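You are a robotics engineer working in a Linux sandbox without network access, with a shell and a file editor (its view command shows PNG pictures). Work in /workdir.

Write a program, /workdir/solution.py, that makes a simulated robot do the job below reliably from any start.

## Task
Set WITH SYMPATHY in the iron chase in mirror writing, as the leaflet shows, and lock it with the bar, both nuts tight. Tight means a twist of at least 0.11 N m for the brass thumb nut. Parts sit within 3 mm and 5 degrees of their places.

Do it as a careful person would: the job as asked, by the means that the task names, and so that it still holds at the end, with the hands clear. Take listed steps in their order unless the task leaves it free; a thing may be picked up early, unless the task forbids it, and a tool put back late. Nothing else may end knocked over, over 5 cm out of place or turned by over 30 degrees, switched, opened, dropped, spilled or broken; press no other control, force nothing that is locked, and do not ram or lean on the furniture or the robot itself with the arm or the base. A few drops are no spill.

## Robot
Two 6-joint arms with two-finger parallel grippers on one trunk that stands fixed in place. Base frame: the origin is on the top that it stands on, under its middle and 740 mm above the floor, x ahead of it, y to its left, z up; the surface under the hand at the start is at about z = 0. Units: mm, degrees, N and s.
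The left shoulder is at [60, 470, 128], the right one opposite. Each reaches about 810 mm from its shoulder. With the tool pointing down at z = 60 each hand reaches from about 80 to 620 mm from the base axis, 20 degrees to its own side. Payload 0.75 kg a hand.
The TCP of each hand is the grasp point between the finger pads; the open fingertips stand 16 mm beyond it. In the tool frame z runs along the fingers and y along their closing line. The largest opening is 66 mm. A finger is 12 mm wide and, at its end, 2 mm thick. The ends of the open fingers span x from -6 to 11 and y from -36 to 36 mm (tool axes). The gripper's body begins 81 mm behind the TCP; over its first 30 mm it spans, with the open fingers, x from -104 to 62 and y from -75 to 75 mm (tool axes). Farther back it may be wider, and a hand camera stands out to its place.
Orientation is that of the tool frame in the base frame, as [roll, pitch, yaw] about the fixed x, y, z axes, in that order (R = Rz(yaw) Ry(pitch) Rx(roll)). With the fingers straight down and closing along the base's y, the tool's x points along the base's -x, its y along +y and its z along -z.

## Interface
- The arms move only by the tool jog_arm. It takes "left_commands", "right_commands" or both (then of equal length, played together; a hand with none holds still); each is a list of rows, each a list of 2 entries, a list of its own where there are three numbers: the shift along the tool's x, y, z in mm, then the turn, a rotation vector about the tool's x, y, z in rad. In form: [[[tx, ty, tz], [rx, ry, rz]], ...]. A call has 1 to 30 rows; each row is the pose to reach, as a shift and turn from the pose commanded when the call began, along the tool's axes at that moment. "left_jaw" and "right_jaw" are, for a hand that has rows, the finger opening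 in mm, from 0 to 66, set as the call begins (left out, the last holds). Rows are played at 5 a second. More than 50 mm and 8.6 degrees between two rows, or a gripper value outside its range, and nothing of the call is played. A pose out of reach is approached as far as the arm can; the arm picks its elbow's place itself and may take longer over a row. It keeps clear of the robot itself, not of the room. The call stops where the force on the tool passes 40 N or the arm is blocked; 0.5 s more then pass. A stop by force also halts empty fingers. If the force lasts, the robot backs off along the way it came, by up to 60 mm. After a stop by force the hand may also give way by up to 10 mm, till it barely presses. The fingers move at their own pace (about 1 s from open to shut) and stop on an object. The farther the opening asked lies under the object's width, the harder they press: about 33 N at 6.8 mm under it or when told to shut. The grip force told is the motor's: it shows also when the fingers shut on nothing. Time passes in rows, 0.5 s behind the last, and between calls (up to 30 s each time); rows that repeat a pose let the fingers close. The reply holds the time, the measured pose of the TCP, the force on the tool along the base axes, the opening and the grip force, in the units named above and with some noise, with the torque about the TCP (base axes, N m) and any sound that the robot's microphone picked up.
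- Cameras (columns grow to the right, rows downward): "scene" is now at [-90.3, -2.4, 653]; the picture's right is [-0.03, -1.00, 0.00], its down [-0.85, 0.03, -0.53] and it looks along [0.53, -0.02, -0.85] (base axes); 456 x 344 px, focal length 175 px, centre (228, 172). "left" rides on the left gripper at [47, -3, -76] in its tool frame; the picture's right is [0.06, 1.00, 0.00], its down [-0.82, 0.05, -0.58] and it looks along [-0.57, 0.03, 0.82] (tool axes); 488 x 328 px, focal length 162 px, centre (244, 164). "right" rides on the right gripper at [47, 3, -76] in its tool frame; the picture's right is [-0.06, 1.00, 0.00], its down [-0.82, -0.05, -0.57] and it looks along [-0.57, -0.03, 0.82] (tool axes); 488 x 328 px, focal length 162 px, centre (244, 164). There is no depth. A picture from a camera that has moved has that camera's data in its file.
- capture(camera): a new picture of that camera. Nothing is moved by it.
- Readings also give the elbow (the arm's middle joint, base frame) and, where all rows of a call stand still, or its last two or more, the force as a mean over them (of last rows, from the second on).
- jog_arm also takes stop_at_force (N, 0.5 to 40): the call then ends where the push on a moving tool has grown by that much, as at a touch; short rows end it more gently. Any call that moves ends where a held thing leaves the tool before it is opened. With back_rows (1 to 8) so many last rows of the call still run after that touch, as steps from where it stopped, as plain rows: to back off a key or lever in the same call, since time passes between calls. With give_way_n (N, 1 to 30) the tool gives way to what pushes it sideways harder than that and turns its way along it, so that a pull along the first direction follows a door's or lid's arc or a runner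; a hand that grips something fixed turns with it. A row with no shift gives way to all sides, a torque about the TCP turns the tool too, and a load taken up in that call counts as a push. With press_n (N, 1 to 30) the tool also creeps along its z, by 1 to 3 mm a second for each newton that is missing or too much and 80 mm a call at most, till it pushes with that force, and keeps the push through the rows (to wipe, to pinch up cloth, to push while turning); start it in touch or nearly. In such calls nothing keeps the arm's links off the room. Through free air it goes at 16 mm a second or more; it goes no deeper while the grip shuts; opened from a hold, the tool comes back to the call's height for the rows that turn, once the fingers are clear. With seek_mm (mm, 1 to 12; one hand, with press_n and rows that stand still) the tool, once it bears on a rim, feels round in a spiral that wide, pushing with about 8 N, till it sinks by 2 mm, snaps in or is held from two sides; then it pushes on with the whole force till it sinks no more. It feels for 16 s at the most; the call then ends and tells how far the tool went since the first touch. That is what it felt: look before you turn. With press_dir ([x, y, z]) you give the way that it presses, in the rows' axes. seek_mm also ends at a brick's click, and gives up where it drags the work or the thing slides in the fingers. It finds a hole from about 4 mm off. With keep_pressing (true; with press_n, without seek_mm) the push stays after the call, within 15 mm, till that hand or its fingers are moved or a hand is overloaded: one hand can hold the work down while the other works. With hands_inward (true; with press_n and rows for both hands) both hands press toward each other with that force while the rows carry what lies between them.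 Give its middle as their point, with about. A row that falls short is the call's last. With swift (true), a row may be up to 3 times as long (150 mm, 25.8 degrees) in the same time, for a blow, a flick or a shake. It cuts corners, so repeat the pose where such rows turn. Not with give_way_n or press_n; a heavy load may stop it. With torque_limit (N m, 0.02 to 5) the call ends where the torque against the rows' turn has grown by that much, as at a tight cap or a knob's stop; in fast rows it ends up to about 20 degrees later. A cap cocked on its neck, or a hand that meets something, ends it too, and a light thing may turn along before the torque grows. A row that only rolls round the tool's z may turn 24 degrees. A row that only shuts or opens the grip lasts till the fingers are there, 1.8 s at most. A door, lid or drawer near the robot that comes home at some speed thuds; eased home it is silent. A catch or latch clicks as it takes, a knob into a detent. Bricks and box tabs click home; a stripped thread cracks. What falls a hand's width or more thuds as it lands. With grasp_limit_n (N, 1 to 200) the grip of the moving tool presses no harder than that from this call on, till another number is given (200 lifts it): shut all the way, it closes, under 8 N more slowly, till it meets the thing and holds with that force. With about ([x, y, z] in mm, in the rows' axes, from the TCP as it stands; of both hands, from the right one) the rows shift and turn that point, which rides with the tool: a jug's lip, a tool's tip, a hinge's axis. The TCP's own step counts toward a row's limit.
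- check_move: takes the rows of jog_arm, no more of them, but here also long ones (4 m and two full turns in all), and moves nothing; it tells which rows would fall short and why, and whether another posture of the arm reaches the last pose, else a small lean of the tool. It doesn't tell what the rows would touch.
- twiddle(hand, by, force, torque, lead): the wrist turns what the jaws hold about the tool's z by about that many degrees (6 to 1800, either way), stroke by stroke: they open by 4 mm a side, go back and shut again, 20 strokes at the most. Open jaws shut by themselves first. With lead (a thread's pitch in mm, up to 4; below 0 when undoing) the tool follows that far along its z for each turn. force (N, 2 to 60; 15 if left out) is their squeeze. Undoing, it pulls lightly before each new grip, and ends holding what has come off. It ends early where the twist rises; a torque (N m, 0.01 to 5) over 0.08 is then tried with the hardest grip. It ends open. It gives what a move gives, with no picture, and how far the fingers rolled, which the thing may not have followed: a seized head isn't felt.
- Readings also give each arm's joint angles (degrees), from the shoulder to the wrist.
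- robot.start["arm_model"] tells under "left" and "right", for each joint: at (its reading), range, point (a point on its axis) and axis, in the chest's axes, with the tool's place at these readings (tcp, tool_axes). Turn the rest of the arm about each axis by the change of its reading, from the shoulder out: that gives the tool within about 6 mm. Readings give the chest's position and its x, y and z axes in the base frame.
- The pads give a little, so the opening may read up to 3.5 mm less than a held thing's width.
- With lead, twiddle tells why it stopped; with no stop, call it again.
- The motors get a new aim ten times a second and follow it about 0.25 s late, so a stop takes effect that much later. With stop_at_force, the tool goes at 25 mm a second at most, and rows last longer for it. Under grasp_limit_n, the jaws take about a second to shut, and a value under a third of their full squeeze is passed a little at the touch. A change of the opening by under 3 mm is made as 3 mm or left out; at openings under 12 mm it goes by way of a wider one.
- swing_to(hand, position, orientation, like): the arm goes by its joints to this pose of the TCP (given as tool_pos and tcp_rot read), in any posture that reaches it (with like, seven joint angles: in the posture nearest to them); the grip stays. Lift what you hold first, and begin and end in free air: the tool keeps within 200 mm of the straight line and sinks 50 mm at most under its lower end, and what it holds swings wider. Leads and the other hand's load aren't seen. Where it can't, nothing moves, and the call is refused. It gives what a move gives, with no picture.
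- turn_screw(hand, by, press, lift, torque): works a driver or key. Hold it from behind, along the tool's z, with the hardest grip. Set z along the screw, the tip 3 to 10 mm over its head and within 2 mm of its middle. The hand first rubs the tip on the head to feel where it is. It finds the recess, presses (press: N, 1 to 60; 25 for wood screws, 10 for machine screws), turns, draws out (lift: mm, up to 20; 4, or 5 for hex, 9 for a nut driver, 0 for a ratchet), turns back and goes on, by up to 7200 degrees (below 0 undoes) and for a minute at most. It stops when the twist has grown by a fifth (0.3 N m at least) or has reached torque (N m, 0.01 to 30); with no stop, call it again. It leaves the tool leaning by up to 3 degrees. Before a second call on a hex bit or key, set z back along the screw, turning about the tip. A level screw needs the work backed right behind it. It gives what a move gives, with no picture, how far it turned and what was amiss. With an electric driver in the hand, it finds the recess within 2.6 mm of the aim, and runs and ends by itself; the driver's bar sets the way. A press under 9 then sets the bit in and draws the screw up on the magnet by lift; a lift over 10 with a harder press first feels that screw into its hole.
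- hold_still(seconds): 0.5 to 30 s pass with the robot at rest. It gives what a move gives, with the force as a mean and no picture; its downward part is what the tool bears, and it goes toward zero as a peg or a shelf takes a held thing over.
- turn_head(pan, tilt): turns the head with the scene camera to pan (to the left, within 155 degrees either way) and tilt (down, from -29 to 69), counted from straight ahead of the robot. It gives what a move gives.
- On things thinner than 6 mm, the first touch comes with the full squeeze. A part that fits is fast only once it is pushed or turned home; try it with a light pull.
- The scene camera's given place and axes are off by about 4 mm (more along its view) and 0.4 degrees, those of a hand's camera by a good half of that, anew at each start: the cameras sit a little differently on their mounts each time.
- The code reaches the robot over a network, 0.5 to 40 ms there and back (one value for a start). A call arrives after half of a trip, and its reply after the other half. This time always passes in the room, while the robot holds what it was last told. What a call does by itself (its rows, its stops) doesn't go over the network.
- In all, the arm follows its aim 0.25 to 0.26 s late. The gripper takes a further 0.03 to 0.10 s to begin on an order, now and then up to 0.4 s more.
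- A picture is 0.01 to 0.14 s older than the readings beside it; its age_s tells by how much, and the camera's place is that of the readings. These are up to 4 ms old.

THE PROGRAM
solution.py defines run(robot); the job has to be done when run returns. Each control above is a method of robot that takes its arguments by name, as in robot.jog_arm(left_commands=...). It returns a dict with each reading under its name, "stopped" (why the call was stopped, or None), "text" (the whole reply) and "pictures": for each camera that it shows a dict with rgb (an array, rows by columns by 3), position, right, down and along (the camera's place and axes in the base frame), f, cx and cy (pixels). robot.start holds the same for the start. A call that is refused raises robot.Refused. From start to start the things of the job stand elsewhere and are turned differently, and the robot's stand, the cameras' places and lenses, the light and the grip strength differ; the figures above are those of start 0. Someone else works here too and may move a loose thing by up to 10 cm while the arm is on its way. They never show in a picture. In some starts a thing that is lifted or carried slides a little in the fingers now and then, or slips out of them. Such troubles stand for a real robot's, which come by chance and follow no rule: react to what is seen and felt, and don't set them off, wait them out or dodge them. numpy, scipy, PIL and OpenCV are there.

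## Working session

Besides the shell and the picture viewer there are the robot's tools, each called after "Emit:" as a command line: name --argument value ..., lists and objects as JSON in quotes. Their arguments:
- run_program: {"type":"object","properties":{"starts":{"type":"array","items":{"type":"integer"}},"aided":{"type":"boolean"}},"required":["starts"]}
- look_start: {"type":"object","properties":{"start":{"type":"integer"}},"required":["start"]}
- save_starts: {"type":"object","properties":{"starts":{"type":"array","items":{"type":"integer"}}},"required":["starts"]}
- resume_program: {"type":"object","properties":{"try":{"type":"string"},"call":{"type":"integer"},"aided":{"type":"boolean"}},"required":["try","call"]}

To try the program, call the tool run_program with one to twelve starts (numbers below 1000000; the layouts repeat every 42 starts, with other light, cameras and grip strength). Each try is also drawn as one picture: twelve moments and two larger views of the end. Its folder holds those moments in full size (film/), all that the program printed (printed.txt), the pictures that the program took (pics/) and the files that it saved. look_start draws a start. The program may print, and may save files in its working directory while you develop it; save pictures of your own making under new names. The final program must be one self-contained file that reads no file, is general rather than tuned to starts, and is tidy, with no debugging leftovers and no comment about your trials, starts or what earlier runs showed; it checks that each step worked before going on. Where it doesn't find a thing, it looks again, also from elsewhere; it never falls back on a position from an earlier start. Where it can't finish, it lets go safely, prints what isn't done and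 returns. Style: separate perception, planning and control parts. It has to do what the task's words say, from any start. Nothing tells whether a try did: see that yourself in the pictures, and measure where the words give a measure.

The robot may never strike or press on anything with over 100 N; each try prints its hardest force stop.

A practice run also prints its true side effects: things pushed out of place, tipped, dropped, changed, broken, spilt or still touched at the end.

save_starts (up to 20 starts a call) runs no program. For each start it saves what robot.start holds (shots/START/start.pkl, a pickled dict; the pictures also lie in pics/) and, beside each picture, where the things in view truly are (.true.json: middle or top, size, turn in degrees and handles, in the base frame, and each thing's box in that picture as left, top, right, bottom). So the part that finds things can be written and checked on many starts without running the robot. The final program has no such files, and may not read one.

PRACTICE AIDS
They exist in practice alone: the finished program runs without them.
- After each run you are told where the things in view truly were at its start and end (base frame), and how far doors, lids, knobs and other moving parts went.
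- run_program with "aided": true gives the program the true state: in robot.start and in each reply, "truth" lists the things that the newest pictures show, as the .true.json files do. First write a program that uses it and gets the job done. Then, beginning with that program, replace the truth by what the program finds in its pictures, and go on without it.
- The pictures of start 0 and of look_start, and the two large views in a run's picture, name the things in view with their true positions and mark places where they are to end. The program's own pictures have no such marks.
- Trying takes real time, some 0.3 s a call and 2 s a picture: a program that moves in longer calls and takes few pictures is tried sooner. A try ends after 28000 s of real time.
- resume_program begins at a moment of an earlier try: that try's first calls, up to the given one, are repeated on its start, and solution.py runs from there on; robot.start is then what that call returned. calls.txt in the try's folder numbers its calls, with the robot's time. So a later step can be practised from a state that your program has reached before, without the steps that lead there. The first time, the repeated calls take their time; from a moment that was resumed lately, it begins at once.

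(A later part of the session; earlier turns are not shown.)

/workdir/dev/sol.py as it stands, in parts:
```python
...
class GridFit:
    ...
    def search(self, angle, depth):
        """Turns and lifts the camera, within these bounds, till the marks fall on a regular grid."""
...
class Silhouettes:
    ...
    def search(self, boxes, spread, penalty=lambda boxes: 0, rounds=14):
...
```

Emit:
run_program --starts '[1008,2061,3018,3037,3048,3050,3052,3036,2028,3026,3013,3024]' --aided true

```text
start 1008: the program ran to its end; ended at 940 s after 764 calls; force stops 0; side effects: none; picture: runs/051_start1008/film.png
truly, at the start (base frame, mm): iron chase middle [298.0, 35.0, 26.0], turned -90.0 degrees; butterfly block middle [219.0, -358.0, 23.0], turned -98.0 degrees; letter w block middle [169.0, 309.0, 12.0], turned 58.0 degrees; letter i block middle [366.0, -172.0, 23.0], turned -158.0 degrees; letter t block middle [304.0, 192.0, 23.0], turned 179.0 degrees; letter h block middle [236.0, -108.0, 23.0], turned -139.0 degrees; butterfly block middle [264.0, 456.0, 18.0], turned -118.0 degrees; letter s block middle [218.0, 183.0, 23.0], turned 167.0 degrees; letter y block middle [338.0, -239.0, 23.0], turned 2.0 degrees; letter m block middle [201.0, 124.0, 23.0], turned 168.0 degrees; letter p block middle [158.0, -366.0, 12.0], turned -95.0 degrees; letter a block middle [266.0, 375.0, 23.0], turned 10.0 degrees; letter t block middle [464.0, -191.0, 23.0], turned 59.0 degrees; letter h block middle [431.0, 168.0, 23.0], turned -179.0 degrees; letter y block middle [158.0, -75.0, 12.0], turned -166.0 degrees; spacing strip middle [422.0, 315.0, 18.0], turned -123.0 degrees
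truly, at the end (base frame, mm): iron chase middle [298.0, 35.0, 26.0], turned -90.0 degrees; butterfly block middle [335.0, -29.0, 29.0], turned -90.0 degrees; letter w block middle [335.0, 8.0, 29.0], turned -90.0 degrees; letter i block middle [335.0, 28.0, 29.0], turned 90.0 degrees; letter t block middle [335.0, 44.0, 29.0], turned -90.0 degrees; letter h block middle [291.0, 88.0, 29.0], turned -90.0 degrees; butterfly block middle [335.0, 97.0, 29.0], turned -90.0 degrees; letter s block middle [291.0, -42.0, 29.0], turned -90.0 degrees; letter y block middle [291.0, 110.0, 29.0], turned -90.0 degrees; letter m block middle [291.0, 1.0, 29.0], turned -90.0 degrees; letter p block middle [291.0, 25.0, 29.0], turned -90.0 degrees; letter a block middle [291.0, 46.0, 29.0], turned -90.0 degrees; letter t block middle [291.0, 67.0, 29.0], turned -90.0 degrees; letter h block middle [335.0, 64.0, 29.0], turned -90.0 degrees; letter y block middle [291.0, -23.0, 29.0], turned -90.0 degrees; spacing strip middle [313.0, 34.0, 24.0], turned -90.0 degrees
Trying again: the grip on the Y failed.
Trying again: the Y was not where it had been seen.
A nut is tightened to 0.23 N m.
A nut is tightened to 0.25 N m.
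Set and locked.

start 2061: the program ran to its end; ended at 1031 s after 857 calls; force stops 0; side effects: none; picture: runs/051_start2061/film.png
truly, at the start (base frame, mm): iron chase middle [297.0, 235.0, 26.0], turned -90.0 degrees; butterfly block middle [148.0, 52.0, 12.0], turned 97.0 degrees; letter w block middle [310.0, 524.0, 23.0], turned -154.0 degrees; letter i block middle [451.0, 120.0, 23.0], turned -4.0 degrees; letter t block middle [377.0, 407.0, 23.0], turned 56.0 degrees; letter h block middle [246.0, -158.0, 23.0], turned 116.0 degrees; butterfly block middle [167.0, 581.0, 12.0], turned 138.0 degrees; letter s block middle [210.0, 405.0, 23.0], turned 103.0 degrees; letter y block middle [326.0, -138.0, 23.0], turned -127.0 degrees; letter m block middle [434.0, 445.0, 23.0], turned 145.0 degrees; letter p block middle [164.0, -113.0, 12.0], turned -6.0 degrees; letter a block middle [236.0, 619.0, 23.0], turned 0.0 degrees; letter t block middle [422.0, -40.0, 23.0], turned 51.0 degrees; letter h block middle [189.0, 479.0, 18.0], turned 121.0 degrees; letter y block middle [166.0, -19.0, 12.0], turned -4.0 degrees; spacing strip middle [383.0, 613.0, 18.0], turned 168.0 degrees
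truly, at the end (base frame, mm): iron chase middle [298.0, 234.0, 26.0], turned -90.0 degrees; butterfly block middle [335.0, 170.0, 29.0], turned -90.0 degrees; letter w block middle [335.0, 207.0, 29.0], turned -90.0 degrees; letter i block middle [335.0, 228.0, 29.0], turned -90.0 degrees; letter t block middle [335.0, 243.0, 29.0], turned -90.0 degrees; letter h block middle [335.0, 264.0, 29.0], turned -90.0 degrees; butterfly block middle [335.0, 297.0, 29.0], turned -90.0 degrees; letter s block middle [291.0, 157.0, 29.0], turned -90.0 degrees; letter y block middle [291.0, 309.0, 29.0], turned -90.0 degrees; letter m block middle [291.0, 201.0, 29.0], turned -90.0 degrees; letter p block middle [291.0, 224.0, 29.0], turned -90.0 degrees; letter a block middle [291.0, 246.0, 29.0], turned -90.0 degrees; letter t block middle [291.0, 267.0, 29.0], turned -90.0 degrees; letter h block middle [291.0, 287.0, 29.0], turned -90.0 degrees; letter y block middle [291.0, 177.0, 29.0], turned -90.0 degrees; spacing strip middle [313.0, 234.0, 24.0], turned -90.0 degrees
A nut is tightened to 0.26 N m.
A nut is tightened to 0.27 N m.
Set and locked.

start 3018: the program ran to its end; ended at 1129 s after 985 calls; force stops 0; side effects: none; picture: runs/051_start3018/film.png
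truly, at the start (base frame, mm): iron chase middle [298.0, -15.0, 26.0], turned -90.0 degrees; butterfly block middle [213.0, -171.0, 23.0], turned -121.0 degrees; letter w block middle [185.0, 272.0, 17.0], turned -87.0 degrees; letter i block middle [470.0, -15.0, 23.0], turned 51.0 degrees; letter t block middle [258.0, 123.0, 23.0], turned -123.0 degrees; letter h block middle [171.0, 8.0, 11.0], turned -32.0 degrees; butterfly block middle [292.0, 411.0, 12.0], turned 155.0 degrees; letter s block middle [182.0, 198.0, 9.0], turned 32.0 degrees; letter y block middle [343.0, -324.0, 23.0], turned -94.0 degrees; letter m block middle [213.0, 130.0, 23.0], turned 89.0 degrees; letter p block middle [164.0, -375.0, 12.0], turned 96.0 degrees; letter a block middle [174.0, 358.0, 15.0], turned 111.0 degrees; letter t block middle [315.0, -383.0, 23.0], turned -154.0 degrees; letter h block middle [190.0, 79.0, 19.0], turned -44.0 degrees; letter y block middle [175.0, -226.0, 12.0], turned -93.0 degrees; spacing strip middle [458.0, 341.0, 18.0], turned 112.0 degrees
truly, at the end (base frame, mm): iron chase middle [298.0, -16.0, 26.0], turned -90.0 degrees; butterfly block middle [335.0, -80.0, 29.0], turned -90.0 degrees; letter w block middle [335.0, -43.0, 29.0], turned -90.0 degrees; letter i block middle [335.0, -22.0, 29.0], turned 90.0 degrees; letter t block middle [291.0, 17.0, 29.0], turned -90.0 degrees; letter h block middle [291.0, 37.0, 29.0], turned -90.0 degrees; butterfly block middle [335.0, 47.0, 29.0], turned -90.0 degrees; letter s block middle [291.0, -93.0, 29.0], turned -90.0 degrees; letter y block middle [291.0, -73.0, 29.0], turned -90.0 degrees; letter m block middle [291.0, -49.0, 29.0], turned -90.0 degrees; letter p block middle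 [291.0, -26.0, 29.0], turned -90.0 degrees; letter a block middle [291.0, -4.0, 29.0], turned -90.0 degrees; letter t block middle [335.0, -7.0, 29.0], turned -90.0 degrees; letter h block middle [335.0, 14.0, 29.0], turned -90.0 degrees; letter y block middle [291.0, 59.0, 29.0], turned -90.0 degrees; spacing strip middle [269.0, -17.0, 24.0], turned -90.0 degrees
Trying again: the W was not where it had been seen.
A nut is tightened to 0.25 N m.
A nut is tightened to 0.28 N m.
Set and locked.

start 3037: the program ran to its end; ended at 1135 s after 939 calls; force stops 0; side effects: none; picture: runs/051_start3037/film.png
truly, at the start (base frame, mm): iron chase middle [297.0, 35.0, 26.0], turned -90.0 degrees; butterfly block middle [179.0, -154.0, 18.0], turned -57.0 degrees; letter w block middle [188.0, 310.0, 18.0], turned -174.0 degrees; letter i block middle [310.0, -151.0, 23.0], turned -96.0 degrees; letter t block middle [168.0, 200.0, 10.0], turned 143.0 degrees; letter h block middle [158.0, -232.0, 12.0], turned 60.0 degrees; butterfly block middle [181.0, 388.0, 18.0], turned -128.0 degrees; letter s block middle [301.0, 165.0, 23.0], turned -110.0 degrees; letter y block middle [467.0, -240.0, 23.0], turned 71.0 degrees; letter m block middle [306.0, 210.0, 23.0], turned -73.0 degrees; letter p block middle [251.0, -396.0, 10.0], turned 102.0 degrees; letter a block middle [249.0, 425.0, 23.0], turned -17.0 degrees; letter t block middle [312.0, -332.0, 23.0], turned -66.0 degrees; letter h block middle [176.0, 102.0, 11.0], turned 24.0 degrees; letter y block middle [187.0, -347.0, 18.0], turned 46.0 degrees; spacing strip middle [444.0, 314.0, 18.0], turned -88.0 degrees
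truly, at the end (base frame, mm): iron chase middle [298.0, 35.0, 26.0], turned -90.0 degrees; butterfly block middle [335.0, -29.0, 29.0], turned -90.0 degrees; letter w block middle [335.0, 8.0, 29.0], turned -90.0 degrees; letter i block middle [335.0, 28.0, 29.0], turned -90.0 degrees; letter t block middle [291.0, 68.0, 29.0], turned -90.0 degrees; letter h block middle [335.0, 64.0, 29.0], turned -90.0 degrees; butterfly block middle [335.0, 98.0, 29.0], turned -90.0 degrees; letter s block middle [291.0, -42.0, 29.0], turned -90.0 degrees; letter y block middle [291.0, -23.0, 29.0], turned -90.0 degrees; letter m block middle [291.0, 1.0, 29.0], turned -90.0 degrees; letter p block middle [291.0, 25.0, 29.0], turned -90.0 degrees; letter a block middle [291.0, 47.0, 29.0], turned -90.0 degrees; letter t block middle [335.0, 44.0, 29.0], turned -90.0 degrees; letter h block middle [291.0, 88.0, 29.0], turned -90.0 degrees; letter y block middle [291.0, 110.0, 29.0], turned -90.0 degrees; spacing strip middle [313.0, 34.0, 24.0], turned 90.0 degrees
A nut is tightened to 0.23 N m.
A nut is tightened to 0.25 N m.
Set and locked.

start 3048: the program ran to its end; ended at 965 s after 904 calls; force stops 0; side effects: none; picture: runs/051_start3048/film.png
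truly, at the start (base frame, mm): iron chase middle [297.0, 135.0, 26.0], turned -90.0 degrees; butterfly block middle [168.0, 80.0, 12.0], turned 107.0 degrees; letter w block middle [319.0, 463.0, 23.0], turned 160.0 degrees; letter i block middle [388.0, -4.0, 23.0], turned 123.0 degrees; letter t block middle [320.0, 365.0, 23.0], turned 26.0 degrees; letter h block middle [277.0, -251.0, 23.0], turned -90.0 degrees; butterfly block middle [204.0, 562.0, 12.0], turned 109.0 degrees; letter s block middle [213.0, 286.0, 23.0], turned -44.0 degrees; letter y block middle [365.0, -282.0, 17.0], turned 164.0 degrees; letter m block middle [226.0, 339.0, 23.0], turned -177.0 degrees; letter p block middle [172.0, -39.0, 12.0], turned 62.0 degrees; letter a block middle [261.0, 519.0, 23.0], turned -66.0 degrees; letter t block middle [349.0, -196.0, 23.0], turned -100.0 degrees; letter h block middle [436.0, 313.0, 23.0], turned 96.0 degrees; letter y block middle [179.0, -217.0, 12.0], turned 53.0 degrees; spacing strip middle [423.0, 444.0, 18.0], turned -137.0 degrees
truly, at the end (base frame, mm): iron chase middle [298.0, 134.0, 26.0], turned -90.0 degrees; butterfly block middle [336.0, 70.0, 29.0], turned -90.0 degrees; letter w block middle [336.0, 107.0, 29.0], turned -90.0 degrees; letter i block middle [336.0, 127.0, 29.0], turned 90.0 degrees; letter t block middle [336.0, 143.0, 29.0], turned -90.0 degrees; letter h block middle [292.0, 187.0, 29.0], turned -90.0 degrees; butterfly block middle [336.0, 197.0, 29.0], turned -90.0 degrees; letter s block middle [292.0, 57.0, 29.0], turned -90.0 degrees; letter y block middle [292.0, 76.0, 29.0], turned -90.0 degrees; letter m block middle [292.0, 100.0, 29.0], turned -90.0 degrees; letter p block middle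 [292.0, 124.0, 29.0], turned -90.0 degrees; letter a block middle [292.0, 145.0, 29.0], turned -90.0 degrees; letter t block middle [292.0, 166.0, 29.0], turned -90.0 degrees; letter h block middle [336.0, 163.0, 29.0], turned -90.0 degrees; letter y block middle [292.0, 209.0, 29.0], turned -90.0 degrees; spacing strip middle [314.0, 133.0, 24.0], turned -90.0 degrees
was stopped: stopped in row 5 (left hand): the force on the tool changed by as much as was asked; the commanded pose now lies on the row's line, as far along as the tool got.
Trying again: the left arm was stopped: stopped in row 5 (left hand): the force on the tool changed by as much as was asked; the commanded pose now lies on the row's line, as far along as the tool got.
Trying again: the left arm was stopped: stopped in row 5 (left hand): the force on the tool changed by as much as was asked; the commanded pose now lies on the row's line, as far along as the tool got.
Trying again: the left arm was stopped: stopped in row 5 (left hand): the force on the tool changed by as much as was asked; the commanded pose now lies on the row's line, as far along as the tool got.
Trying again: the left arm was stopped: stopped in row 5 (left hand): the force on the tool changed by as much as was asked; the commanded pose now lies on the row's line, as far along as the tool got.
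Trying again: the left arm was stopped: stopped in row 5 (left hand): the force on the tool changed by as much as was asked; the commanded pose now lies on the row's line, as far along as the tool got.
Trying again: the left arm was stopped: stopped in row 5 (left hand): the force on the tool changed by as much as was asked; the commanded pose now lies on the row's line, as far along as the tool got.
Trying again: the left arm was stopped: stopped in row 5 (left hand): the force on the tool changed by as much as was asked; the commanded pose now lies on the row's line, as far along as the tool got.
Trying again: the left arm was stopped: stopped in row 5 (left hand): the force on the tool changed by as much as was asked; the commanded pose now lies on the row's line, as far along as the tool got.
Trying again: the left arm was stopped: stopped in row 5 (left hand): the force on the tool changed by as much as was asked; the commanded pose now lies on the row's line, as far along as the tool got.
Trying again: the left arm was stopped: stopped in row 5 (left hand): the force on the tool changed by as much as was asked; the commanded pose now lies on the row's line, as far along as the tool got.
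Trying again: the left arm was stopped: stopped in row 5 (left hand): the force on the tool changed by as much as was asked; the commanded pose now lies on the row's line, as far along as the tool got.
Stopped: the strip could not be set.
Not in place: strip, S, Y, M, P, A, T, H, Y, strip, bar, nut, nut

start 3050: the program ran to its end; ended at 989 s after 822 calls; force stops 0; side effects: none; picture: runs/051_start3050/film.png
truly, at the start (base frame, mm): iron chase middle [297.0, 235.0, 26.0], turned -90.0 degrees; butterfly block middle [186.0, 137.0, 19.0], turned -124.0 degrees; letter w block middle [271.0, 521.0, 23.0], turned 139.0 degrees; letter i block middle [431.0, 37.0, 23.0], turned 124.0 degrees; letter t block middle [314.0, 468.0, 23.0], turned 159.0 degrees; letter h block middle [151.0, -32.0, 12.0], turned 28.0 degrees; butterfly block middle [286.0, 662.0, 12.0], turned 76.0 degrees; letter s block middle [377.0, 408.0, 23.0], turned 61.0 degrees; letter y block middle [406.0, -153.0, 23.0], turned 137.0 degrees; letter m block middle [213.0, 491.0, 23.0], turned -109.0 degrees; letter p block middle [164.0, -119.0, 12.0], turned -29.0 degrees; letter a block middle [178.0, 591.0, 12.0], turned 139.0 degrees; letter t block middle [301.0, -38.0, 23.0], turned 25.0 degrees; letter h block middle [434.0, 427.0, 23.0], turned -53.0 degrees; letter y block middle [279.0, -134.0, 23.0], turned 63.0 degrees; spacing strip middle [421.0, 605.0, 18.0], turned -40.0 degrees
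truly, at the end (base frame, mm): iron chase middle [297.0, 235.0, 26.0], turned -90.0 degrees; butterfly block middle [335.0, 299.0, 29.0], turned -90.0 degrees; letter w block middle [335.0, 208.0, 29.0], turned -90.0 degrees; letter i block middle [335.0, 228.0, 29.0], turned 90.0 degrees; letter t block middle [335.0, 244.0, 29.0], turned -90.0 degrees; letter h block middle [291.0, 288.0, 29.0], turned -90.0 degrees; butterfly block middle [335.0, 171.0, 29.0], turned -90.0 degrees; letter s block middle [291.0, 158.0, 29.0], turned -90.0 degrees; letter y block middle [291.0, 310.0, 29.0], turned -90.0 degrees; letter m block middle [291.0, 202.0, 29.0], turned -90.0 degrees; letter p block middle [291.0, 225.0, 29.0], turned -90.0 degrees; letter a block middle [291.0, 247.0, 29.0], turned -90.0 degrees; letter t block middle [291.0, 268.0, 29.0], turned -90.0 degrees; letter h block middle [335.0, 264.0, 29.0], turned -90.0 degrees; letter y block middle [291.0, 178.0, 29.0], turned -90.0 degrees; spacing strip middle [313.0, 235.0, 24.0], turned 90.0 degrees
A nut is tightened to 0.24 N m.
A nut is tightened to 0.23 N m.
Set and locked.

start 3052: the program ran to its end; ended at 895 s after 845 calls; force stops 0; side effects: none; picture: runs/051_start3052/film.png
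truly, at the start (base frame, mm): iron chase middle [297.0, 135.0, 26.0], turned -90.0 degrees; butterfly block middle [215.0, -226.0, 23.0], turned 1.0 degrees; letter w block middle [245.0, 424.0, 23.0], turned -91.0 degrees; letter i block middle [292.0, -46.0, 23.0], turned 72.0 degrees; letter t block middle [355.0, 365.0, 23.0], turned -167.0 degrees; letter h block middle [230.0, -91.0, 23.0], turned -89.0 degrees; butterfly block middle [265.0, 550.0, 17.0], turned -177.0 degrees; letter s block middle [263.0, 317.0, 23.0], turned 110.0 degrees; letter y block middle [434.0, -182.0, 23.0], turned 124.0 degrees; letter m block middle [433.0, 295.0, 23.0], turned -161.0 degrees; letter p block middle [154.0, 101.0, 12.0], turned 113.0 degrees; letter a block middle [197.0, 546.0, 12.0], turned 107.0 degrees; letter t block middle [315.0, -87.0, 23.0], turned -89.0 degrees; letter h block middle [255.0, 379.0, 23.0], turned 6.0 degrees; letter y block middle [147.0, 41.0, 12.0], turned -144.0 degrees; spacing strip middle [392.0, 459.0, 18.0], turned -163.0 degrees
truly, at the end (base frame, mm): iron chase middle [298.0, 135.0, 26.0], turned -90.0 degrees; butterfly block middle [335.0, 197.0, 29.0], turned -90.0 degrees; letter w block middle [335.0, 108.0, 29.0], turned -90.0 degrees; letter i block middle [335.0, 128.0, 29.0], turned 90.0 degrees; letter t block middle [335.0, 144.0, 29.0], turned -90.0 degrees; letter h block middle [291.0, 188.0, 29.0], turned -90.0 degrees; butterfly block middle [335.0, 71.0, 29.0], turned -90.0 degrees; letter s block middle [291.0, 58.0, 29.0], turned -90.0 degrees; letter y block middle [291.0, 77.0, 29.0], turned -90.0 degrees; letter m block middle [291.0, 101.0, 29.0], turned -90.0 degrees; letter p block middle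 [291.0, 125.0, 29.0], turned -90.0 degrees; letter a block middle [291.0, 146.0, 29.0], turned -90.0 degrees; letter t block middle [291.0, 167.0, 29.0], turned -90.0 degrees; letter h block middle [335.0, 164.0, 29.0], turned -90.0 degrees; letter y block middle [291.0, 209.0, 29.0], turned -90.0 degrees; spacing strip middle [313.0, 134.0, 24.0], turned -90.0 degrees
A nut is tightened to 0.24 N m.
A nut is tightened to 0.24 N m.
Set and locked.

start 3036: the program ran to its end; ended at 1071 s after 868 calls; force stops 0; side effects: none; picture: runs/051_start3036/film.png
truly, at the start (base frame, mm): iron chase middle [297.0, 35.0, 26.0], turned -90.0 degrees; butterfly block middle [182.0, 1.0, 18.0], turned -37.0 degrees; letter w block middle [284.0, 327.0, 23.0], turned -4.0 degrees; letter i block middle [450.0, 56.0, 23.0], turned 161.0 degrees; letter t block middle [410.0, 177.0, 23.0], turned 34.0 degrees; letter h block middle [168.0, -220.0, 12.0], turned 107.0 degrees; butterfly block middle [269.0, 467.0, 12.0], turned 15.0 degrees; letter s block middle [327.0, 309.0, 23.0], turned -29.0 degrees; letter y block middle [419.0, -343.0, 23.0], turned -42.0 degrees; letter m block middle [168.0, 195.0, 15.0], turned -76.0 degrees; letter p block middle [183.0, -53.0, 17.0], turned 72.0 degrees; letter a block middle [170.0, 349.0, 12.0], turned 68.0 degrees; letter t block middle [435.0, -282.0, 23.0], turned 134.0 degrees; letter h block middle [215.0, 295.0, 23.0], turned -133.0 degrees; letter y block middle [217.0, -140.0, 23.0], turned 55.0 degrees; spacing strip middle [400.0, 364.0, 18.0], turned -78.0 degrees
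truly, at the end (base frame, mm): iron chase middle [297.0, 34.0, 26.0], turned -90.0 degrees; butterfly block middle [335.0, 97.0, 29.0], turned -90.0 degrees; letter w block middle [335.0, 7.0, 29.0], turned -90.0 degrees; letter i block middle [335.0, 27.0, 29.0], turned 90.0 degrees; letter t block middle [335.0, 43.0, 29.0], turned -90.0 degrees; letter h block middle [291.0, 87.0, 29.0], turned -90.0 degrees; butterfly block middle [335.0, -30.0, 29.0], turned -90.0 degrees; letter s block middle [291.0, -44.0, 29.0], turned -90.0 degrees; letter y block middle [291.0, -24.0, 29.0], turned -90.0 degrees; letter m block middle [291.0, 0.0, 29.0], turned -90.0 degrees; letter p block middle [291.0, 24.0, 29.0], turned -90.0 degrees; letter a block middle [291.0, 46.0, 29.0], turned -90.0 degrees; letter t block middle [291.0, 67.0, 29.0], turned -90.0 degrees; letter h block middle [335.0, 63.0, 29.0], turned -90.0 degrees; letter y block middle [291.0, 109.0, 29.0], turned -90.0 degrees; spacing strip middle [313.0, 33.0, 24.0], turned 90.0 degrees
A nut is tightened to 0.25 N m.
Trying again: the left arm was stopped: stopped in row 10 (left hand): the held thing left the tool; the commanded pose is now the measured one.
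A nut is tightened to 0.29 N m.
Set and locked.

start 2028: the program ran to its end; ended at 1090 s after 853 calls; force stops 0; side effects: none; picture: runs/051_start2028/film.png
truly, at the start (base frame, mm): iron chase middle [298.0, 35.0, 26.0], turned -90.0 degrees; butterfly block middle [182.0, 1.0, 18.0], turned -37.0 degrees; letter w block middle [284.0, 327.0, 23.0], turned -4.0 degrees; letter i block middle [450.0, 56.0, 23.0], turned 161.0 degrees; letter t block middle [410.0, 177.0, 23.0], turned 34.0 degrees; letter h block middle [168.0, -220.0, 12.0], turned 107.0 degrees; butterfly block middle [269.0, 467.0, 12.0], turned 15.0 degrees; letter s block middle [327.0, 309.0, 23.0], turned -30.0 degrees; letter y block middle [419.0, -343.0, 23.0], turned -42.0 degrees; letter m block middle [168.0, 195.0, 15.0], turned -76.0 degrees; letter p block middle [183.0, -53.0, 17.0], turned 72.0 degrees; letter a block middle [170.0, 349.0, 12.0], turned 68.0 degrees; letter t block middle [435.0, -282.0, 23.0], turned 134.0 degrees; letter h block middle [215.0, 295.0, 23.0], turned -133.0 degrees; letter y block middle [217.0, -140.0, 23.0], turned 55.0 degrees; spacing strip middle [400.0, 364.0, 18.0], turned -78.0 degrees
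truly, at the end (base frame, mm): iron chase middle [297.0, 35.0, 26.0], turned -90.0 degrees; butterfly block middle [335.0, 97.0, 29.0], turned -90.0 degrees; letter w block middle [335.0, 7.0, 29.0], turned -90.0 degrees; letter i block middle [335.0, 28.0, 29.0], turned 90.0 degrees; letter t block middle [335.0, 44.0, 29.0], turned -90.0 degrees; letter h block middle [291.0, 88.0, 29.0], turned -90.0 degrees; butterfly block middle [335.0, -29.0, 29.0], turned -90.0 degrees; letter s block middle [290.0, -42.0, 29.0], turned -90.0 degrees; letter y block middle [291.0, 109.0, 29.0], turned -90.0 degrees; letter m block middle [291.0, 1.0, 29.0], turned -90.0 degrees; letter p block middle [291.0, 25.0, 29.0], turned -90.0 degrees; letter a block middle [291.0, 46.0, 29.0], turned -90.0 degrees; letter t block middle [291.0, 67.0, 29.0], turned -90.0 degrees; letter h block middle [335.0, 64.0, 29.0], turned -90.0 degrees; letter y block middle [291.0, -23.0, 29.0], turned -90.0 degrees; spacing strip middle [313.0, 34.0, 24.0], turned 90.0 degrees
A nut is tightened to 0.24 N m.
Trying again: the left arm was stopped: stopped in row 4 (left hand): the held thing left the tool; the commanded pose is now the measured one.
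A nut is tightened to 0.26 N m.
Set and locked.

start 3026: the program ran to its end; ended at 1093 s after 903 calls; force stops 0; side effects: none; picture: runs/051_start3026/film.png
truly, at the start (base frame, mm): iron chase middle [297.0, 85.0, 26.0], turned -90.0 degrees; butterfly block middle [225.0, -70.0, 23.0], turned 57.0 degrees; letter w block middle [189.0, 371.0, 19.0], turned 113.0 degrees; letter i block middle [346.0, -82.0, 23.0], turned -171.0 degrees; letter t block middle [431.0, 324.0, 23.0], turned -94.0 degrees; letter h block middle [154.0, -67.0, 12.0], turned 143.0 degrees; butterfly block middle [180.0, 437.0, 12.0], turned 88.0 degrees; letter s block middle [284.0, 234.0, 23.0], turned -26.0 degrees; letter y block middle [292.0, -233.0, 23.0], turned -156.0 degrees; letter m block middle [334.0, 274.0, 23.0], turned -79.0 degrees; letter p block middle [170.0, -245.0, 12.0], turned 84.0 degrees; letter a block middle [187.0, 507.0, 12.0], turned -6.0 degrees; letter t block middle [502.0, -168.0, 10.0], turned 4.0 degrees; letter h block middle [218.0, 292.0, 23.0], turned -161.0 degrees; letter y block middle [248.0, -345.0, 11.0], turned 39.0 degrees; spacing strip middle [381.0, 435.0, 18.0], turned -111.0 degrees
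truly, at the end (base frame, mm): iron chase middle [298.0, 84.0, 26.0], turned -90.0 degrees; butterfly block middle [335.0, 20.0, 29.0], turned -90.0 degrees; letter w block middle [336.0, 57.0, 29.0], turned -90.0 degrees; letter i block middle [336.0, 77.0, 29.0], turned 90.0 degrees; letter t block middle [336.0, 93.0, 29.0], turned -90.0 degrees; letter h block middle [292.0, 137.0, 29.0], turned -90.0 degrees; butterfly block middle [336.0, 147.0, 29.0], turned -90.0 degrees; letter s block middle [291.0, 7.0, 29.0], turned -90.0 degrees; letter y block middle [291.0, 27.0, 29.0], turned -90.0 degrees; letter m block middle [292.0, 51.0, 29.0], turned -90.0 degrees; letter p block middle [292.0, 74.0, 29.0], turned -90.0 degrees; letter a block middle [292.0, 96.0, 29.0], turned -90.0 degrees; letter t block middle [292.0, 117.0, 29.0], turned -90.0 degrees; letter h block middle [336.0, 114.0, 29.0], turned -90.0 degrees; letter y block middle [292.0, 160.0, 29.0], turned -90.0 degrees; spacing strip middle [314.0, 84.0, 24.0], turned -90.0 degrees
Trying again: the S was not where it had been seen.
A nut is tightened to 0.26 N m.
A nut is tightened to 0.25 N m.
Set and locked.

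start 3013: the program ran to its end; ended at 1073 s after 898 calls; force stops 0; side effects: none; picture: runs/051_start3013/film.png
truly, at the start (base frame, mm): iron chase middle [298.0, -15.0, 26.0], turned -90.0 degrees; butterfly block middle [209.0, -163.0, 23.0], turned -104.0 degrees; letter w block middle [245.0, 274.0, 23.0], turned -91.0 degrees; letter i block middle [287.0, -156.0, 23.0], turned -170.0 degrees; letter t block middle [206.0, 82.0, 23.0], turned 171.0 degrees; letter h block middle [159.0, -328.0, 12.0], turned 155.0 degrees; butterfly block middle [156.0, 305.0, 12.0], turned -125.0 degrees; letter s block middle [293.0, 141.0, 23.0], turned -90.0 degrees; letter y block middle [428.0, -356.0, 23.0], turned -147.0 degrees; letter m block middle [203.0, 158.0, 23.0], turned -176.0 degrees; letter p block middle [155.0, -382.0, 12.0], turned 156.0 degrees; letter a block middle [233.0, 362.0, 23.0], turned 44.0 degrees; letter t block middle [503.0, -286.0, 10.0], turned -154.0 degrees; letter h block middle [245.0, 207.0, 23.0], turned -82.0 degrees; letter y block middle [266.0, -329.0, 23.0], turned 45.0 degrees; spacing strip middle [417.0, 294.0, 18.0], turned 49.0 degrees
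truly, at the end (base frame, mm): iron chase middle [298.0, -16.0, 26.0], turned -90.0 degrees; butterfly block middle [335.0, -80.0, 29.0], turned -90.0 degrees; letter w block middle [335.0, -43.0, 29.0], turned -90.0 degrees; letter i block middle [335.0, -23.0, 29.0], turned 90.0 degrees; letter t block middle [335.0, -7.0, 29.0], turned -90.0 degrees; letter h block middle [291.0, 37.0, 29.0], turned -90.0 degrees; butterfly block middle [335.0, 47.0, 29.0], turned -90.0 degrees; letter s block middle [291.0, -93.0, 29.0], turned -90.0 degrees; letter y block middle [291.0, -74.0, 29.0], turned -90.0 degrees; letter m block middle [291.0, -50.0, 29.0], turned -90.0 degrees; letter p block middle [291.0, -26.0, 29.0], turned -90.0 degrees; letter a block middle [291.0, -5.0, 29.0], turned -90.0 degrees; letter t block middle [291.0, 16.0, 29.0], turned -90.0 degrees; letter h block middle [335.0, 13.0, 29.0], turned -90.0 degrees; letter y block middle [291.0, 58.0, 29.0], turned -90.0 degrees; spacing strip middle [269.0, -17.0, 24.0], turned 90.0 degrees
Trying again: the grip on the butterfly failed.
Trying again: the butterfly was not where it had been seen.
Trying again: the fingers did not get round a part.
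A nut is tightened to 0.24 N m.
A nut is tightened to 0.23 N m.
Set and locked.

start 3024: the program ran to its end; ended at 934 s after 744 calls; force stops 0; side effects: none; picture: runs/051_start3024/film.png
truly, at the start (base frame, mm): iron chase middle [297.0, 35.0, 26.0], turned -90.0 degrees; butterfly block middle [219.0, -358.0, 23.0], turned -98.0 degrees; letter w block middle [169.0, 309.0, 12.0], turned 58.0 degrees; letter i block middle [366.0, -172.0, 23.0], turned -158.0 degrees; letter t block middle [304.0, 192.0, 23.0], turned 179.0 degrees; letter h block middle [236.0, -108.0, 23.0], turned -139.0 degrees; butterfly block middle [264.0, 457.0, 18.0], turned -118.0 degrees; letter s block middle [218.0, 183.0, 23.0], turned 167.0 degrees; letter y block middle [338.0, -239.0, 23.0], turned 2.0 degrees; letter m block middle [201.0, 124.0, 23.0], turned 168.0 degrees; letter p block middle [158.0, -366.0, 12.0], turned -95.0 degrees; letter a block middle [266.0, 375.0, 23.0], turned 10.0 degrees; letter t block middle [464.0, -191.0, 23.0], turned 59.0 degrees; letter h block middle [431.0, 168.0, 23.0], turned -179.0 degrees; letter y block middle [158.0, -75.0, 12.0], turned -166.0 degrees; spacing strip middle [422.0, 315.0, 18.0], turned -123.0 degrees
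truly, at the end (base frame, mm): iron chase middle [297.0, 33.0, 26.0], turned -89.0 degrees; butterfly block middle [335.0, -31.0, 29.0], turned -89.0 degrees; letter w block middle [335.0, 6.0, 29.0], turned -89.0 degrees; letter i block middle [335.0, 26.0, 29.0], turned 91.0 degrees; letter t block middle [335.0, 42.0, 29.0], turned -89.0 degrees; letter h block middle [290.0, 86.0, 29.0], turned -89.0 degrees; butterfly block middle [334.0, 97.0, 29.0], turned -89.0 degrees; letter s block middle [291.0, -45.0, 29.0], turned -90.0 degrees; letter y block middle [291.0, -25.0, 29.0], turned -89.0 degrees; letter m block middle [291.0, -1.0, 29.0], turned -89.0 degrees; letter p block middle [291.0, 22.0, 29.0], turned -90.0 degrees; letter a block middle [291.0, 44.0, 29.0], turned -90.0 degrees; letter t block middle [291.0, 65.0, 29.0], turned -89.0 degrees; letter h block middle [335.0, 62.0, 29.0], turned -89.0 degrees; letter y block middle [290.0, 108.0, 29.0], turned -89.0 degrees; spacing strip middle [313.0, 33.0, 24.0], turned -89.0 degrees
Trying again: the grip on the Y failed.
Trying again: the Y was not where it had been seen.
A nut is tightened to 0.26 N m.
A nut is tightened to 0.23 N m.
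Set and locked.
```

```bash
cd /workdir; grep -n -E '^(move|HOME|TROUBLE|mend|study|search|trouble)|    home|   ->|prop' runs/051_start3048/dev.txt | cut -c1-190 | sed -n '28,100p'
```

```text
294:HOME 11 A [-0.22  0.22 -0.   -0.    0.   -0.07] t 472.9 cpu 25
295:move 12 T(8.9,-330.9,22.5) y-100 t0 m0.83 g155 v7F right cost 5.9 open 44 tilt 30 roll 0 direct
309:HOME 12 T [-0.65  0.83 -0.   -0.01  0.    0.89] t 502.3 cpu 25
310:move 13 H(-62.8,-386.1,22.5) y-90 t0 m0.80 g212 v7F right cost 2.7 open 36 tilt 0 roll 0 [ -46.  -175.    22.5]
319:move 13 H(-46.1,-174.1,22.5) y-90 t0 m0.90 g50 v1F left cost 1.1 open 44 tilt 10 roll 0 direct
332:HOME 13 H [-0.36 -0.06 -0.    0.   -0.   -0.21] t 551.3 cpu 27
333:move 14 Y(-160.8,-352.0,11.5) y53 t0 m0.83 g204 v7F right cost 3.5 open 35 tilt 10 roll 0 [ -46.  -175.    22.5]
343:move 14 Y(-44.6,-176.0,22.5) y90 t0 m0.90 g37 v1F left cost 1.2 open 44 tilt 10 roll 0 direct
362:HOME 14 Y [-0.46 -0.11 -0.   -0.    0.    1.29] t 616.0 cpu 28
363:move 15 strip(3.2,-238.7,17.4) y134 t0 m0.87 g218 v7F right cost 4.3 open 28 tilt 24 roll 0 direct
379:    prop 52 28
385:HOME 15 strip [-0.02 -0.22  0.   -0.   -0.05  0.09] t 663.9 cpu 28
392:    home 0 butterfly(-4.7,-64.1,28.8) y-90 t0 m0.82 g115 v3F? l0.98 [-0.38 -0.03 -0.  ] [-0.23  0.07  0.  ]
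393:    home 1 W(-4.7,-27.4,28.8) y-90 t0 m0.69 g79 v3F? l1.26 [-0.32 -0.02 -0.  ] [-0.29  0.01  0.  ]
394:    home 2 I(-2.9,-5.6,31.9) y-89 t12 m0.63 g16 v3? l1.02 [-1.41  0.85 -0.3 ] [4.32 1.83 6.47]
395:    home 3 T(-4.6,8.8,28.8) y-91 t0 m0.77 g37 v3F? l1.03 [-0.42  0.2  -0.  ] [-0.25  0.47  0.  ]
396:    home 4 H(-4.5,29.1,28.8) y-90 t0 m0.68 g57 v3F? l1.15 [-0.27  0.14 -0.  ] [-0.27  0.14  0.  ]
397:    home 5 butterfly(-4.7,62.3,28.8) y-90 t0 m0.90 g106 v3F? l0.99 [-0.48  0.04 -0.  ] [-0.42  0.08  0.  ]
398:    home 7 S(-48.4,-76.9,28.8) y-91 t0 m0.62 g51 v3F? l1.32 [-0.01  0.18 -0.  ] [0.26 0.62 0.  ]
399:    home 8 Y(-48.5,-57.6,28.8) y-90 t0 m0.72 g67 v3F? l1.22 [-0.04  0.18 -0.  ] [-0.    0.24  0.  ]
400:    home 9 M(-48.5,-33.9,28.8) y-90 t0 m0.73 g97 v3F? l1.31 [-0.1  -0.17 -0.  ] [ 0.04 -0.02  0.  ]
401:    home 10 P(-48.4,-10.0,28.8) y-90 t0 m0.65 g51 v3F? l1.32 [-0.05  0.34 -0.  ] [-0.03  0.37  0.  ]
402:    home 11 A(-48.4,11.6,28.8) y-90 t0 m0.72 g65 v3F? l1.20 [-0.13  0.59 -0.  ] [-0.03  0.72  0.  ]
403:    home 12 T(-48.4,33.0,28.8) y-91 t0 m0.73 g66 v3F? l1.21 [-0.19  0.95 -0.  ] [-0.03  1.21  0.  ]
404:    home 13 H(-48.4,53.2,28.8) y-90 t0 m0.77 g84 v3F? l1.25 [-0.09  0.78 -0.  ] [-0.09  0.79  0.  ]
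405:    home 14 Y(-48.4,74.8,28.8) y-90 t0 m0.86 g85 v3F? l1.26 [-0.12  0.86 -0.  ] [-0.11  0.86  0.  ]
406:    home 15 strip(-70.5,-0.5,23.7) y-0 t0 m0.86 g41 v3F l1.00 [-0.08 -0.55 -0.01] [-0.03 -0.54  0.01]
413:    home 2 I(-2.4,-8.1,29.3) y-88 t15 m0.52 g19 v4? l1.18 [-1.45 -3.65 -4.  ] [5.   1.51 4.95]
414:mend [2]
418:study I(-2.7,-5.7,31.9) y-88 t12 m0.77 g26 v1F
419:   -> I(-4.2,-6.5,28.8) y91 t0 m0.53 g29 v4F? butterfly(-4.1,-18.4,28.8) y90 t0 m0.40 g1 v4F?
420:HOME 2 I [ 0.03  0.53 -0.   -0.   -0.    0.83] t 685.5 cpu 32
421:HOME 3 T [-0.33  0.34 -0.    0.   -0.   -0.51] t 685.5 cpu 32
422:HOME 4 H [-0.27  0.14 -0.   -0.   -0.    0.  ] t 685.5 cpu 32
423:HOME 5 butterfly [-0.45  0.06 -0.   -0.   -0.    0.08] t 685.5 cpu 32
426:TROUBLE the left arm was stopped: stopped in row 5 (left hand): the force on the tool changed by as much as was asked; the commanded pose now lies on the row's line, as far along as the 
429:TROUBLE the left arm was stopped: stopped in row 5 (left hand): the force on the tool changed by as much as was asked; the commanded pose now lies on the row's line, as far along as the 
432:TROUBLE the left arm was stopped: stopped in row 5 (left hand): the force on the tool changed by as much as was asked; the commanded pose now lies on the row's line, as far along as the 
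435:TROUBLE the left arm was stopped: stopped in row 5 (left hand): the force on the tool changed by as much as was asked; the commanded pose now lies on the row's line, as far along as the 
442:    home 0 butterfly(-4.7,-64.3,28.8) y-90 t0 m0.84 g122 v3F? l0.98 [-0.49 -0.09 -0.  ] [-0.46 -0.07  0.  ]
443:    home 1 W(-4.6,-27.6,28.8) y-90 t0 m0.74 g89 v3F? l1.22 [-0.4  -0.23 -0.  ] [-0.36 -0.19  0.  ]
444:    home 2 I(-4.6,-6.9,28.8) y90 t0 m0.62 g16 v3F? l1.04 [-0.34  0.01 -0.  ] [-0.33  0.06  0.  ]
445:    home 3 T(-4.6,8.4,28.8) y-91 t0 m0.78 g39 v3F? l1.07 [-0.56 -0.39 -0.  ] [-0.17  0.23  0.  ]
446:    home 4 H(-4.5,28.9,28.8) y-90 t0 m0.70 g62 v3F? l1.15 [-0.32 -0.08 -0.  ] [-0.3  -0.04  0.  ]
447:    home 5 butterfly(-4.7,62.2,28.8) y-90 t0 m0.91 g109 v3F? l0.99 [-0.47 -0.09 -0.  ] [-0.4  -0.04  0.  ]
448:mend []
451:TROUBLE the left arm was stopped: stopped in row 5 (left hand): the force on the tool changed by as much as was asked; the commanded pose now lies on the row's line, as far along as the 
454:TROUBLE the left arm was stopped: stopped in row 5 (left hand): the force on the tool changed by as much as was asked; the commanded pose now lies on the row's line, as far along as the 
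457:TROUBLE the left arm was stopped: stopped in row 5 (left hand): the force on the tool changed by as much as was asked; the commanded pose now lies on the row's line, as far along as the 
460:TROUBLE the left arm was stopped: stopped in row 5 (left hand): the force on the tool changed by as much as was asked; the commanded pose now lies on the row's line, as far along as the 
463:TROUBLE the left arm was stopped: stopped in row 5 (left hand): the force on the tool changed by as much as was asked; the commanded pose now lies on the row's line, as far along as the 
466:TROUBLE the left arm was stopped: stopped in row 5 (left hand): the force on the tool changed by as much as was asked; the commanded pose now lies on the row's line, as far along as the 
469:TROUBLE the left arm was stopped: stopped in row 5 (left hand): the force on the tool changed by as much as was asked; the commanded pose now lies on the row's line, as far along as the 
476:    home 0 butterfly(-4.6,-64.4,28.8) y-90 t0 m0.84 g123 v3F? l0.98 [-0.57 -0.23 -0.  ] [-0.48 -0.17  0.  ]
477:    home 1 W(-4.5,-27.7,28.8) y-90 t0 m0.71 g82 v3F? l1.22 [-0.44 -0.25 -0.  ] [-0.4  -0.21  0.  ]
478:    home 2 I(-4.5,-9.8,28.8) y92 t0 m0.61 g17 v3F? l0.60 [-0.65 -3.42 -0.  ] [-0.13 -2.16  0.  ]
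479:    home 3 T(-4.5,8.4,28.8) y-91 t0 m0.77 g38 v3F? l1.07 [-0.53 -0.22 -0.  ] [-0.28  0.16  0.  ]
480:    home 4 H(-4.5,28.8,28.8) y-90 t0 m0.69 g59 v3F? l1.15 [-0.36 -0.19 -0.  ] [-0.31 -0.12  0.  ]
481:    home 5 butterfly(-4.6,62.1,28.8) y-90 t0 m0.88 g107 v3F? l0.99 [-0.45 -0.14 -0.  ] [-0.41 -0.11  0.  ]
488:    home 2 I(-4.4,-6.7,28.8) y89 t0 m0.60 g33 v4F? l1.24 [-0.21  0.42 -0.  ] [-0.06  0.78  0.  ]
489:mend []
492:TROUBLE the left arm was stopped: stopped in row 5 (left hand): the force on the tool changed by as much as was asked; the commanded pose now lies on the row's line, as far along as the 
495:TROUBLE the left arm was stopped: stopped in row 5 (left hand): the force on the tool changed by as much as was asked; the commanded pose now lies on the row's line, as far along as the 
498:TROUBLE the left arm was stopped: stopped in row 5 (left hand): the force on the tool changed by as much as was asked; the commanded pose now lies on the row's line, as far along as the 
501:TROUBLE the left arm was stopped: stopped in row 5 (left hand): the force on the tool changed by as much as was asked; the commanded pose now lies on the row's line, as far along as the 
504:TROUBLE the left arm was stopped: stopped in row 5 (left hand): the force on the tool changed by as much as was asked; the commanded pose now lies on the row's line, as far along as the 
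507:TROUBLE the left arm was stopped: stopped in row 5 (left hand): the force on the tool changed by as much as was asked; the commanded pose now lies on the row's line, as far along as the 
510:TROUBLE the left arm was stopped: stopped in row 5 (left hand): the force on the tool changed by as much as was asked; the commanded pose now lies on the row's line, as far along as the 
517:    home 0 butterfly(-4.6,-64.5,28.8) y-90 t0 m0.82 g117 v3F? l0.99 [-0.57 -0.1  -0.  ] [-0.52 -0.06  0.  ]
518:    home 1 W(-4.5,-27.8,28.8) y-90 t0 m0.72 g84 v3F? l1.22 [-0.53 -0.2  -0.  ] [-0.41 -0.07  0.  ]
519:    home 2 I(-4.2,-7.2,28.8) y91 t0 m0.64 g16 v3F? l1.08 [-0.35 -0.22 -0.  ] [-0.17  0.23  0.  ]
520:    home 3 T(-4.3,8.5,28.8) y-90 t0 m0.75 g36 v3F? l1.04 [-0.34  0.19 -0.  ] [-0.24  0.34  0.  ]
521:    home 4 H(-4.2,28.7,28.8) y-90 t0 m0.67 g56 v3F? l1.14 [-0.24  0.01 -0.  ] [-0.23  0.02  0.  ]
```

```bash
cd /workdir && python3 - <<'EOF'
import glob,re
for d in sorted(glob.glob('runs/051_start*')):
    cur=[];first=None
    for l in open(d+'/dev.txt').read().splitlines():
        t=re.search(r'TRUE\[(-?[\d.]+),([\d.]+)',l)
        if 'nut start' in l: cur=[];first=t and t[0]
        m=re.match(r'\s+turn (\d+) tw (\S+) (\S+)',l)
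        if m: cur.append(f'{m[1]}:{m[2][1:] if m[2][0]=="0" else m[2]}@{t[1][:-2] if t else "?"}')
        if re.match(r'\s+back',l): cur.append('|')
        if (l.startswith('HOME 17') or l.startswith('HOME 18')) and cur:
            print(d[-4:],first,cur[0],'...',' '.join(cur[-9:]))
EOF
grep -h -o -i -E 'crack[a-z ]*' runs/051_start*/dev.txt | sort | uniq -c
```

```text
1008 None 70:.01@-121 ... 2134:-0.02@-24 2144:-0.01@-34 2154:.02@-44 2164:-0.02@-54 2173:.08@-63 2176:.09@-66 2178:.14@-68 2181:.15@-71 2183:.23@-73
1008 TRUE[-74.0,48.0 257:.01@28 ... 2130:-0.04@-48 2140:.01@-57 2150:-0.01@-67 2159:.05@-77 2162:.07@-80 2166:.04@-83 2174:.16@-92 2176:.22@-94 2178:.25@-96
2028 None 69:-0.00@-162 ... 2179:.14@-106 2182:.13@-108 2185:.09@-108 2188:.08@-108 2191:.14@-110 2193:.18@-111 2196:.19@-113 2198:.22@-114 2200:.24@-116
2028 TRUE[-137.0,48.0 257:-0.01@-32 ... 2130:.02@-108 2140:-0.00@-118 2149:-0.01@-128 2159:-0.02@-138 2169:.00@-147 2178:.13@-156 2180:.17@-159 2183:.22@-161 2184:.26@-162
2061 None 248:-0.01@? ... 2162:.06@123 2166:.04@119 2175:.09@110 2178:.11@107 2181:.15@105 2184:.14@102 2186:.19@100 2189:.20@99 2191:.26@98
2061 TRUE[-125.0,48.0 205:.04@30 ... 2132:.02@-100 2141:.05@-109 2151:.05@-119 2161:.05@-128 2170:.13@-138 2173:.14@-141 2175:.22@-143 2178:.19@-146 2180:.27@-148
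3013 None 69:-0.01@-7 ... 2171:.08@59 2174:.10@56 2178:.05@53 2187:.05@49 2190:.13@47 2193:.18@45 2196:.19@42 2198:.23@41 2201:.24@39
3013 TRUE[-119.0,48.0 259:-0.03@-18 ... 2140:-0.02@-90 2149:-0.02@-100 2159:.03@-110 2168:.01@-119 2178:.06@-128 2181:.02@-131 2190:.16@-139 2192:.19@-141 2195:.23@-142
3018 None 69:-0.02@-39 ... 2177:.14@13 2180:.09@13 2184:.06@12 2187:.07@12 2189:.14@12 2192:.16@10 2194:.22@8 2196:.23@7 2198:.25@6
3018 None 263:.00@22 ... 2148:.00@-67 2158:.00@-76 2167:.10@-85 2169:.14@-88 2172:.17@-90 2174:.18@-93 2176:.22@-95 2179:.19@-97 2181:.28@-99
3024 None 71:.03@-142 ... 2143:.02@-62 2153:.06@-71 2156:.06@-75 2159:.06@-78 2162:.13@-81 2165:.16@-83 2167:.19@-86 2169:.21@-88 2171:.26@-90
3024 TRUE[-74.0,48.0 259:.00@27 ... 2119:-0.03@-35 2129:-0.04@-45 2138:.01@-55 2148:.01@-64 2157:-0.03@-74 2167:.03@-84 2175:.14@-92 2178:.17@-95 2180:.23@-96
3026 None 259:.00@87 ... 2150:-0.03@-7 2160:.06@-17 2163:.05@-20 2167:.07@-24 2170:.09@-27 2173:.15@-30 2176:.17@-33 2179:.18@-35 2181:.26@-38
3026 None 254:-0.04@-27 ... 2129:.03@-108 2139:-0.01@-118 2148:.02@-128 2158:.04@-138 2167:.05@-147 2170:.09@-150 2173:.18@-152 2175:.16@-155 2177:.25@-157
3036 None 70:-0.03@-146 ... 2144:.00@-61 2154:.02@-71 2163:.03@-80 2172:.15@-89 2175:.13@-92 2178:.17@-95 2180:.19@-97 2183:.21@-99 2185:.25@-102
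3036 TRUE[112.0,48.0 255:.01@-144 ... 2131:-0.02@135 2140:-0.02@126 2150:-0.02@116 2160:.02@106 2169:.09@97 2172:.14@94 2174:.15@91 2177:.18@89 2179:.29@87
3037 None 295:-0.03@155 ... 2148:-0.04@106 2158:-0.00@96 2167:.03@87 2177:.04@80 2186:.12@75 2188:.12@73 2191:.16@71 2194:.17@69 2196:.23@68
3037 None 260:-0.03@-65 ... 2111:-0.04@-120 2121:-0.01@-130 2130:.01@-140 2140:-0.01@-150 2149:.01@-159 2159:.02@-169 2169:.04@-178 2177:.17@173 2179:.25@172
3050 None 250:-0.02@? ... 2132:-0.06@-174 2141:-0.01@176 2151:.02@167 2160:-0.00@157 2170:.03@147 2179:.10@138 2182:.13@136 2184:.22@134 2186:.24@132
3050 TRUE[63.0,48.0 209:.00@-146 ... 2130:.02@95 2141:-0.08@85 2150:-0.02@76 2160:-0.04@66 2170:-0.01@56 2180:.04@47 | 2188:.22@39 2190:.23@37
3052 None 260:-0.02@103 ... 2151:.01@18 2160:.05@9 2170:.03@-1 2179:.11@-10 2182:.15@-13 2185:.18@-15 2188:.20@-17 2190:.23@-19 2193:.24@-20
3052 None 254:.03@-146 ... 2130:-0.05@133 2140:-0.03@123 2150:.01@113 2160:.01@104 2169:.11@95 2172:.08@92 2174:.19@89 2177:.16@88 2179:.24@86
```

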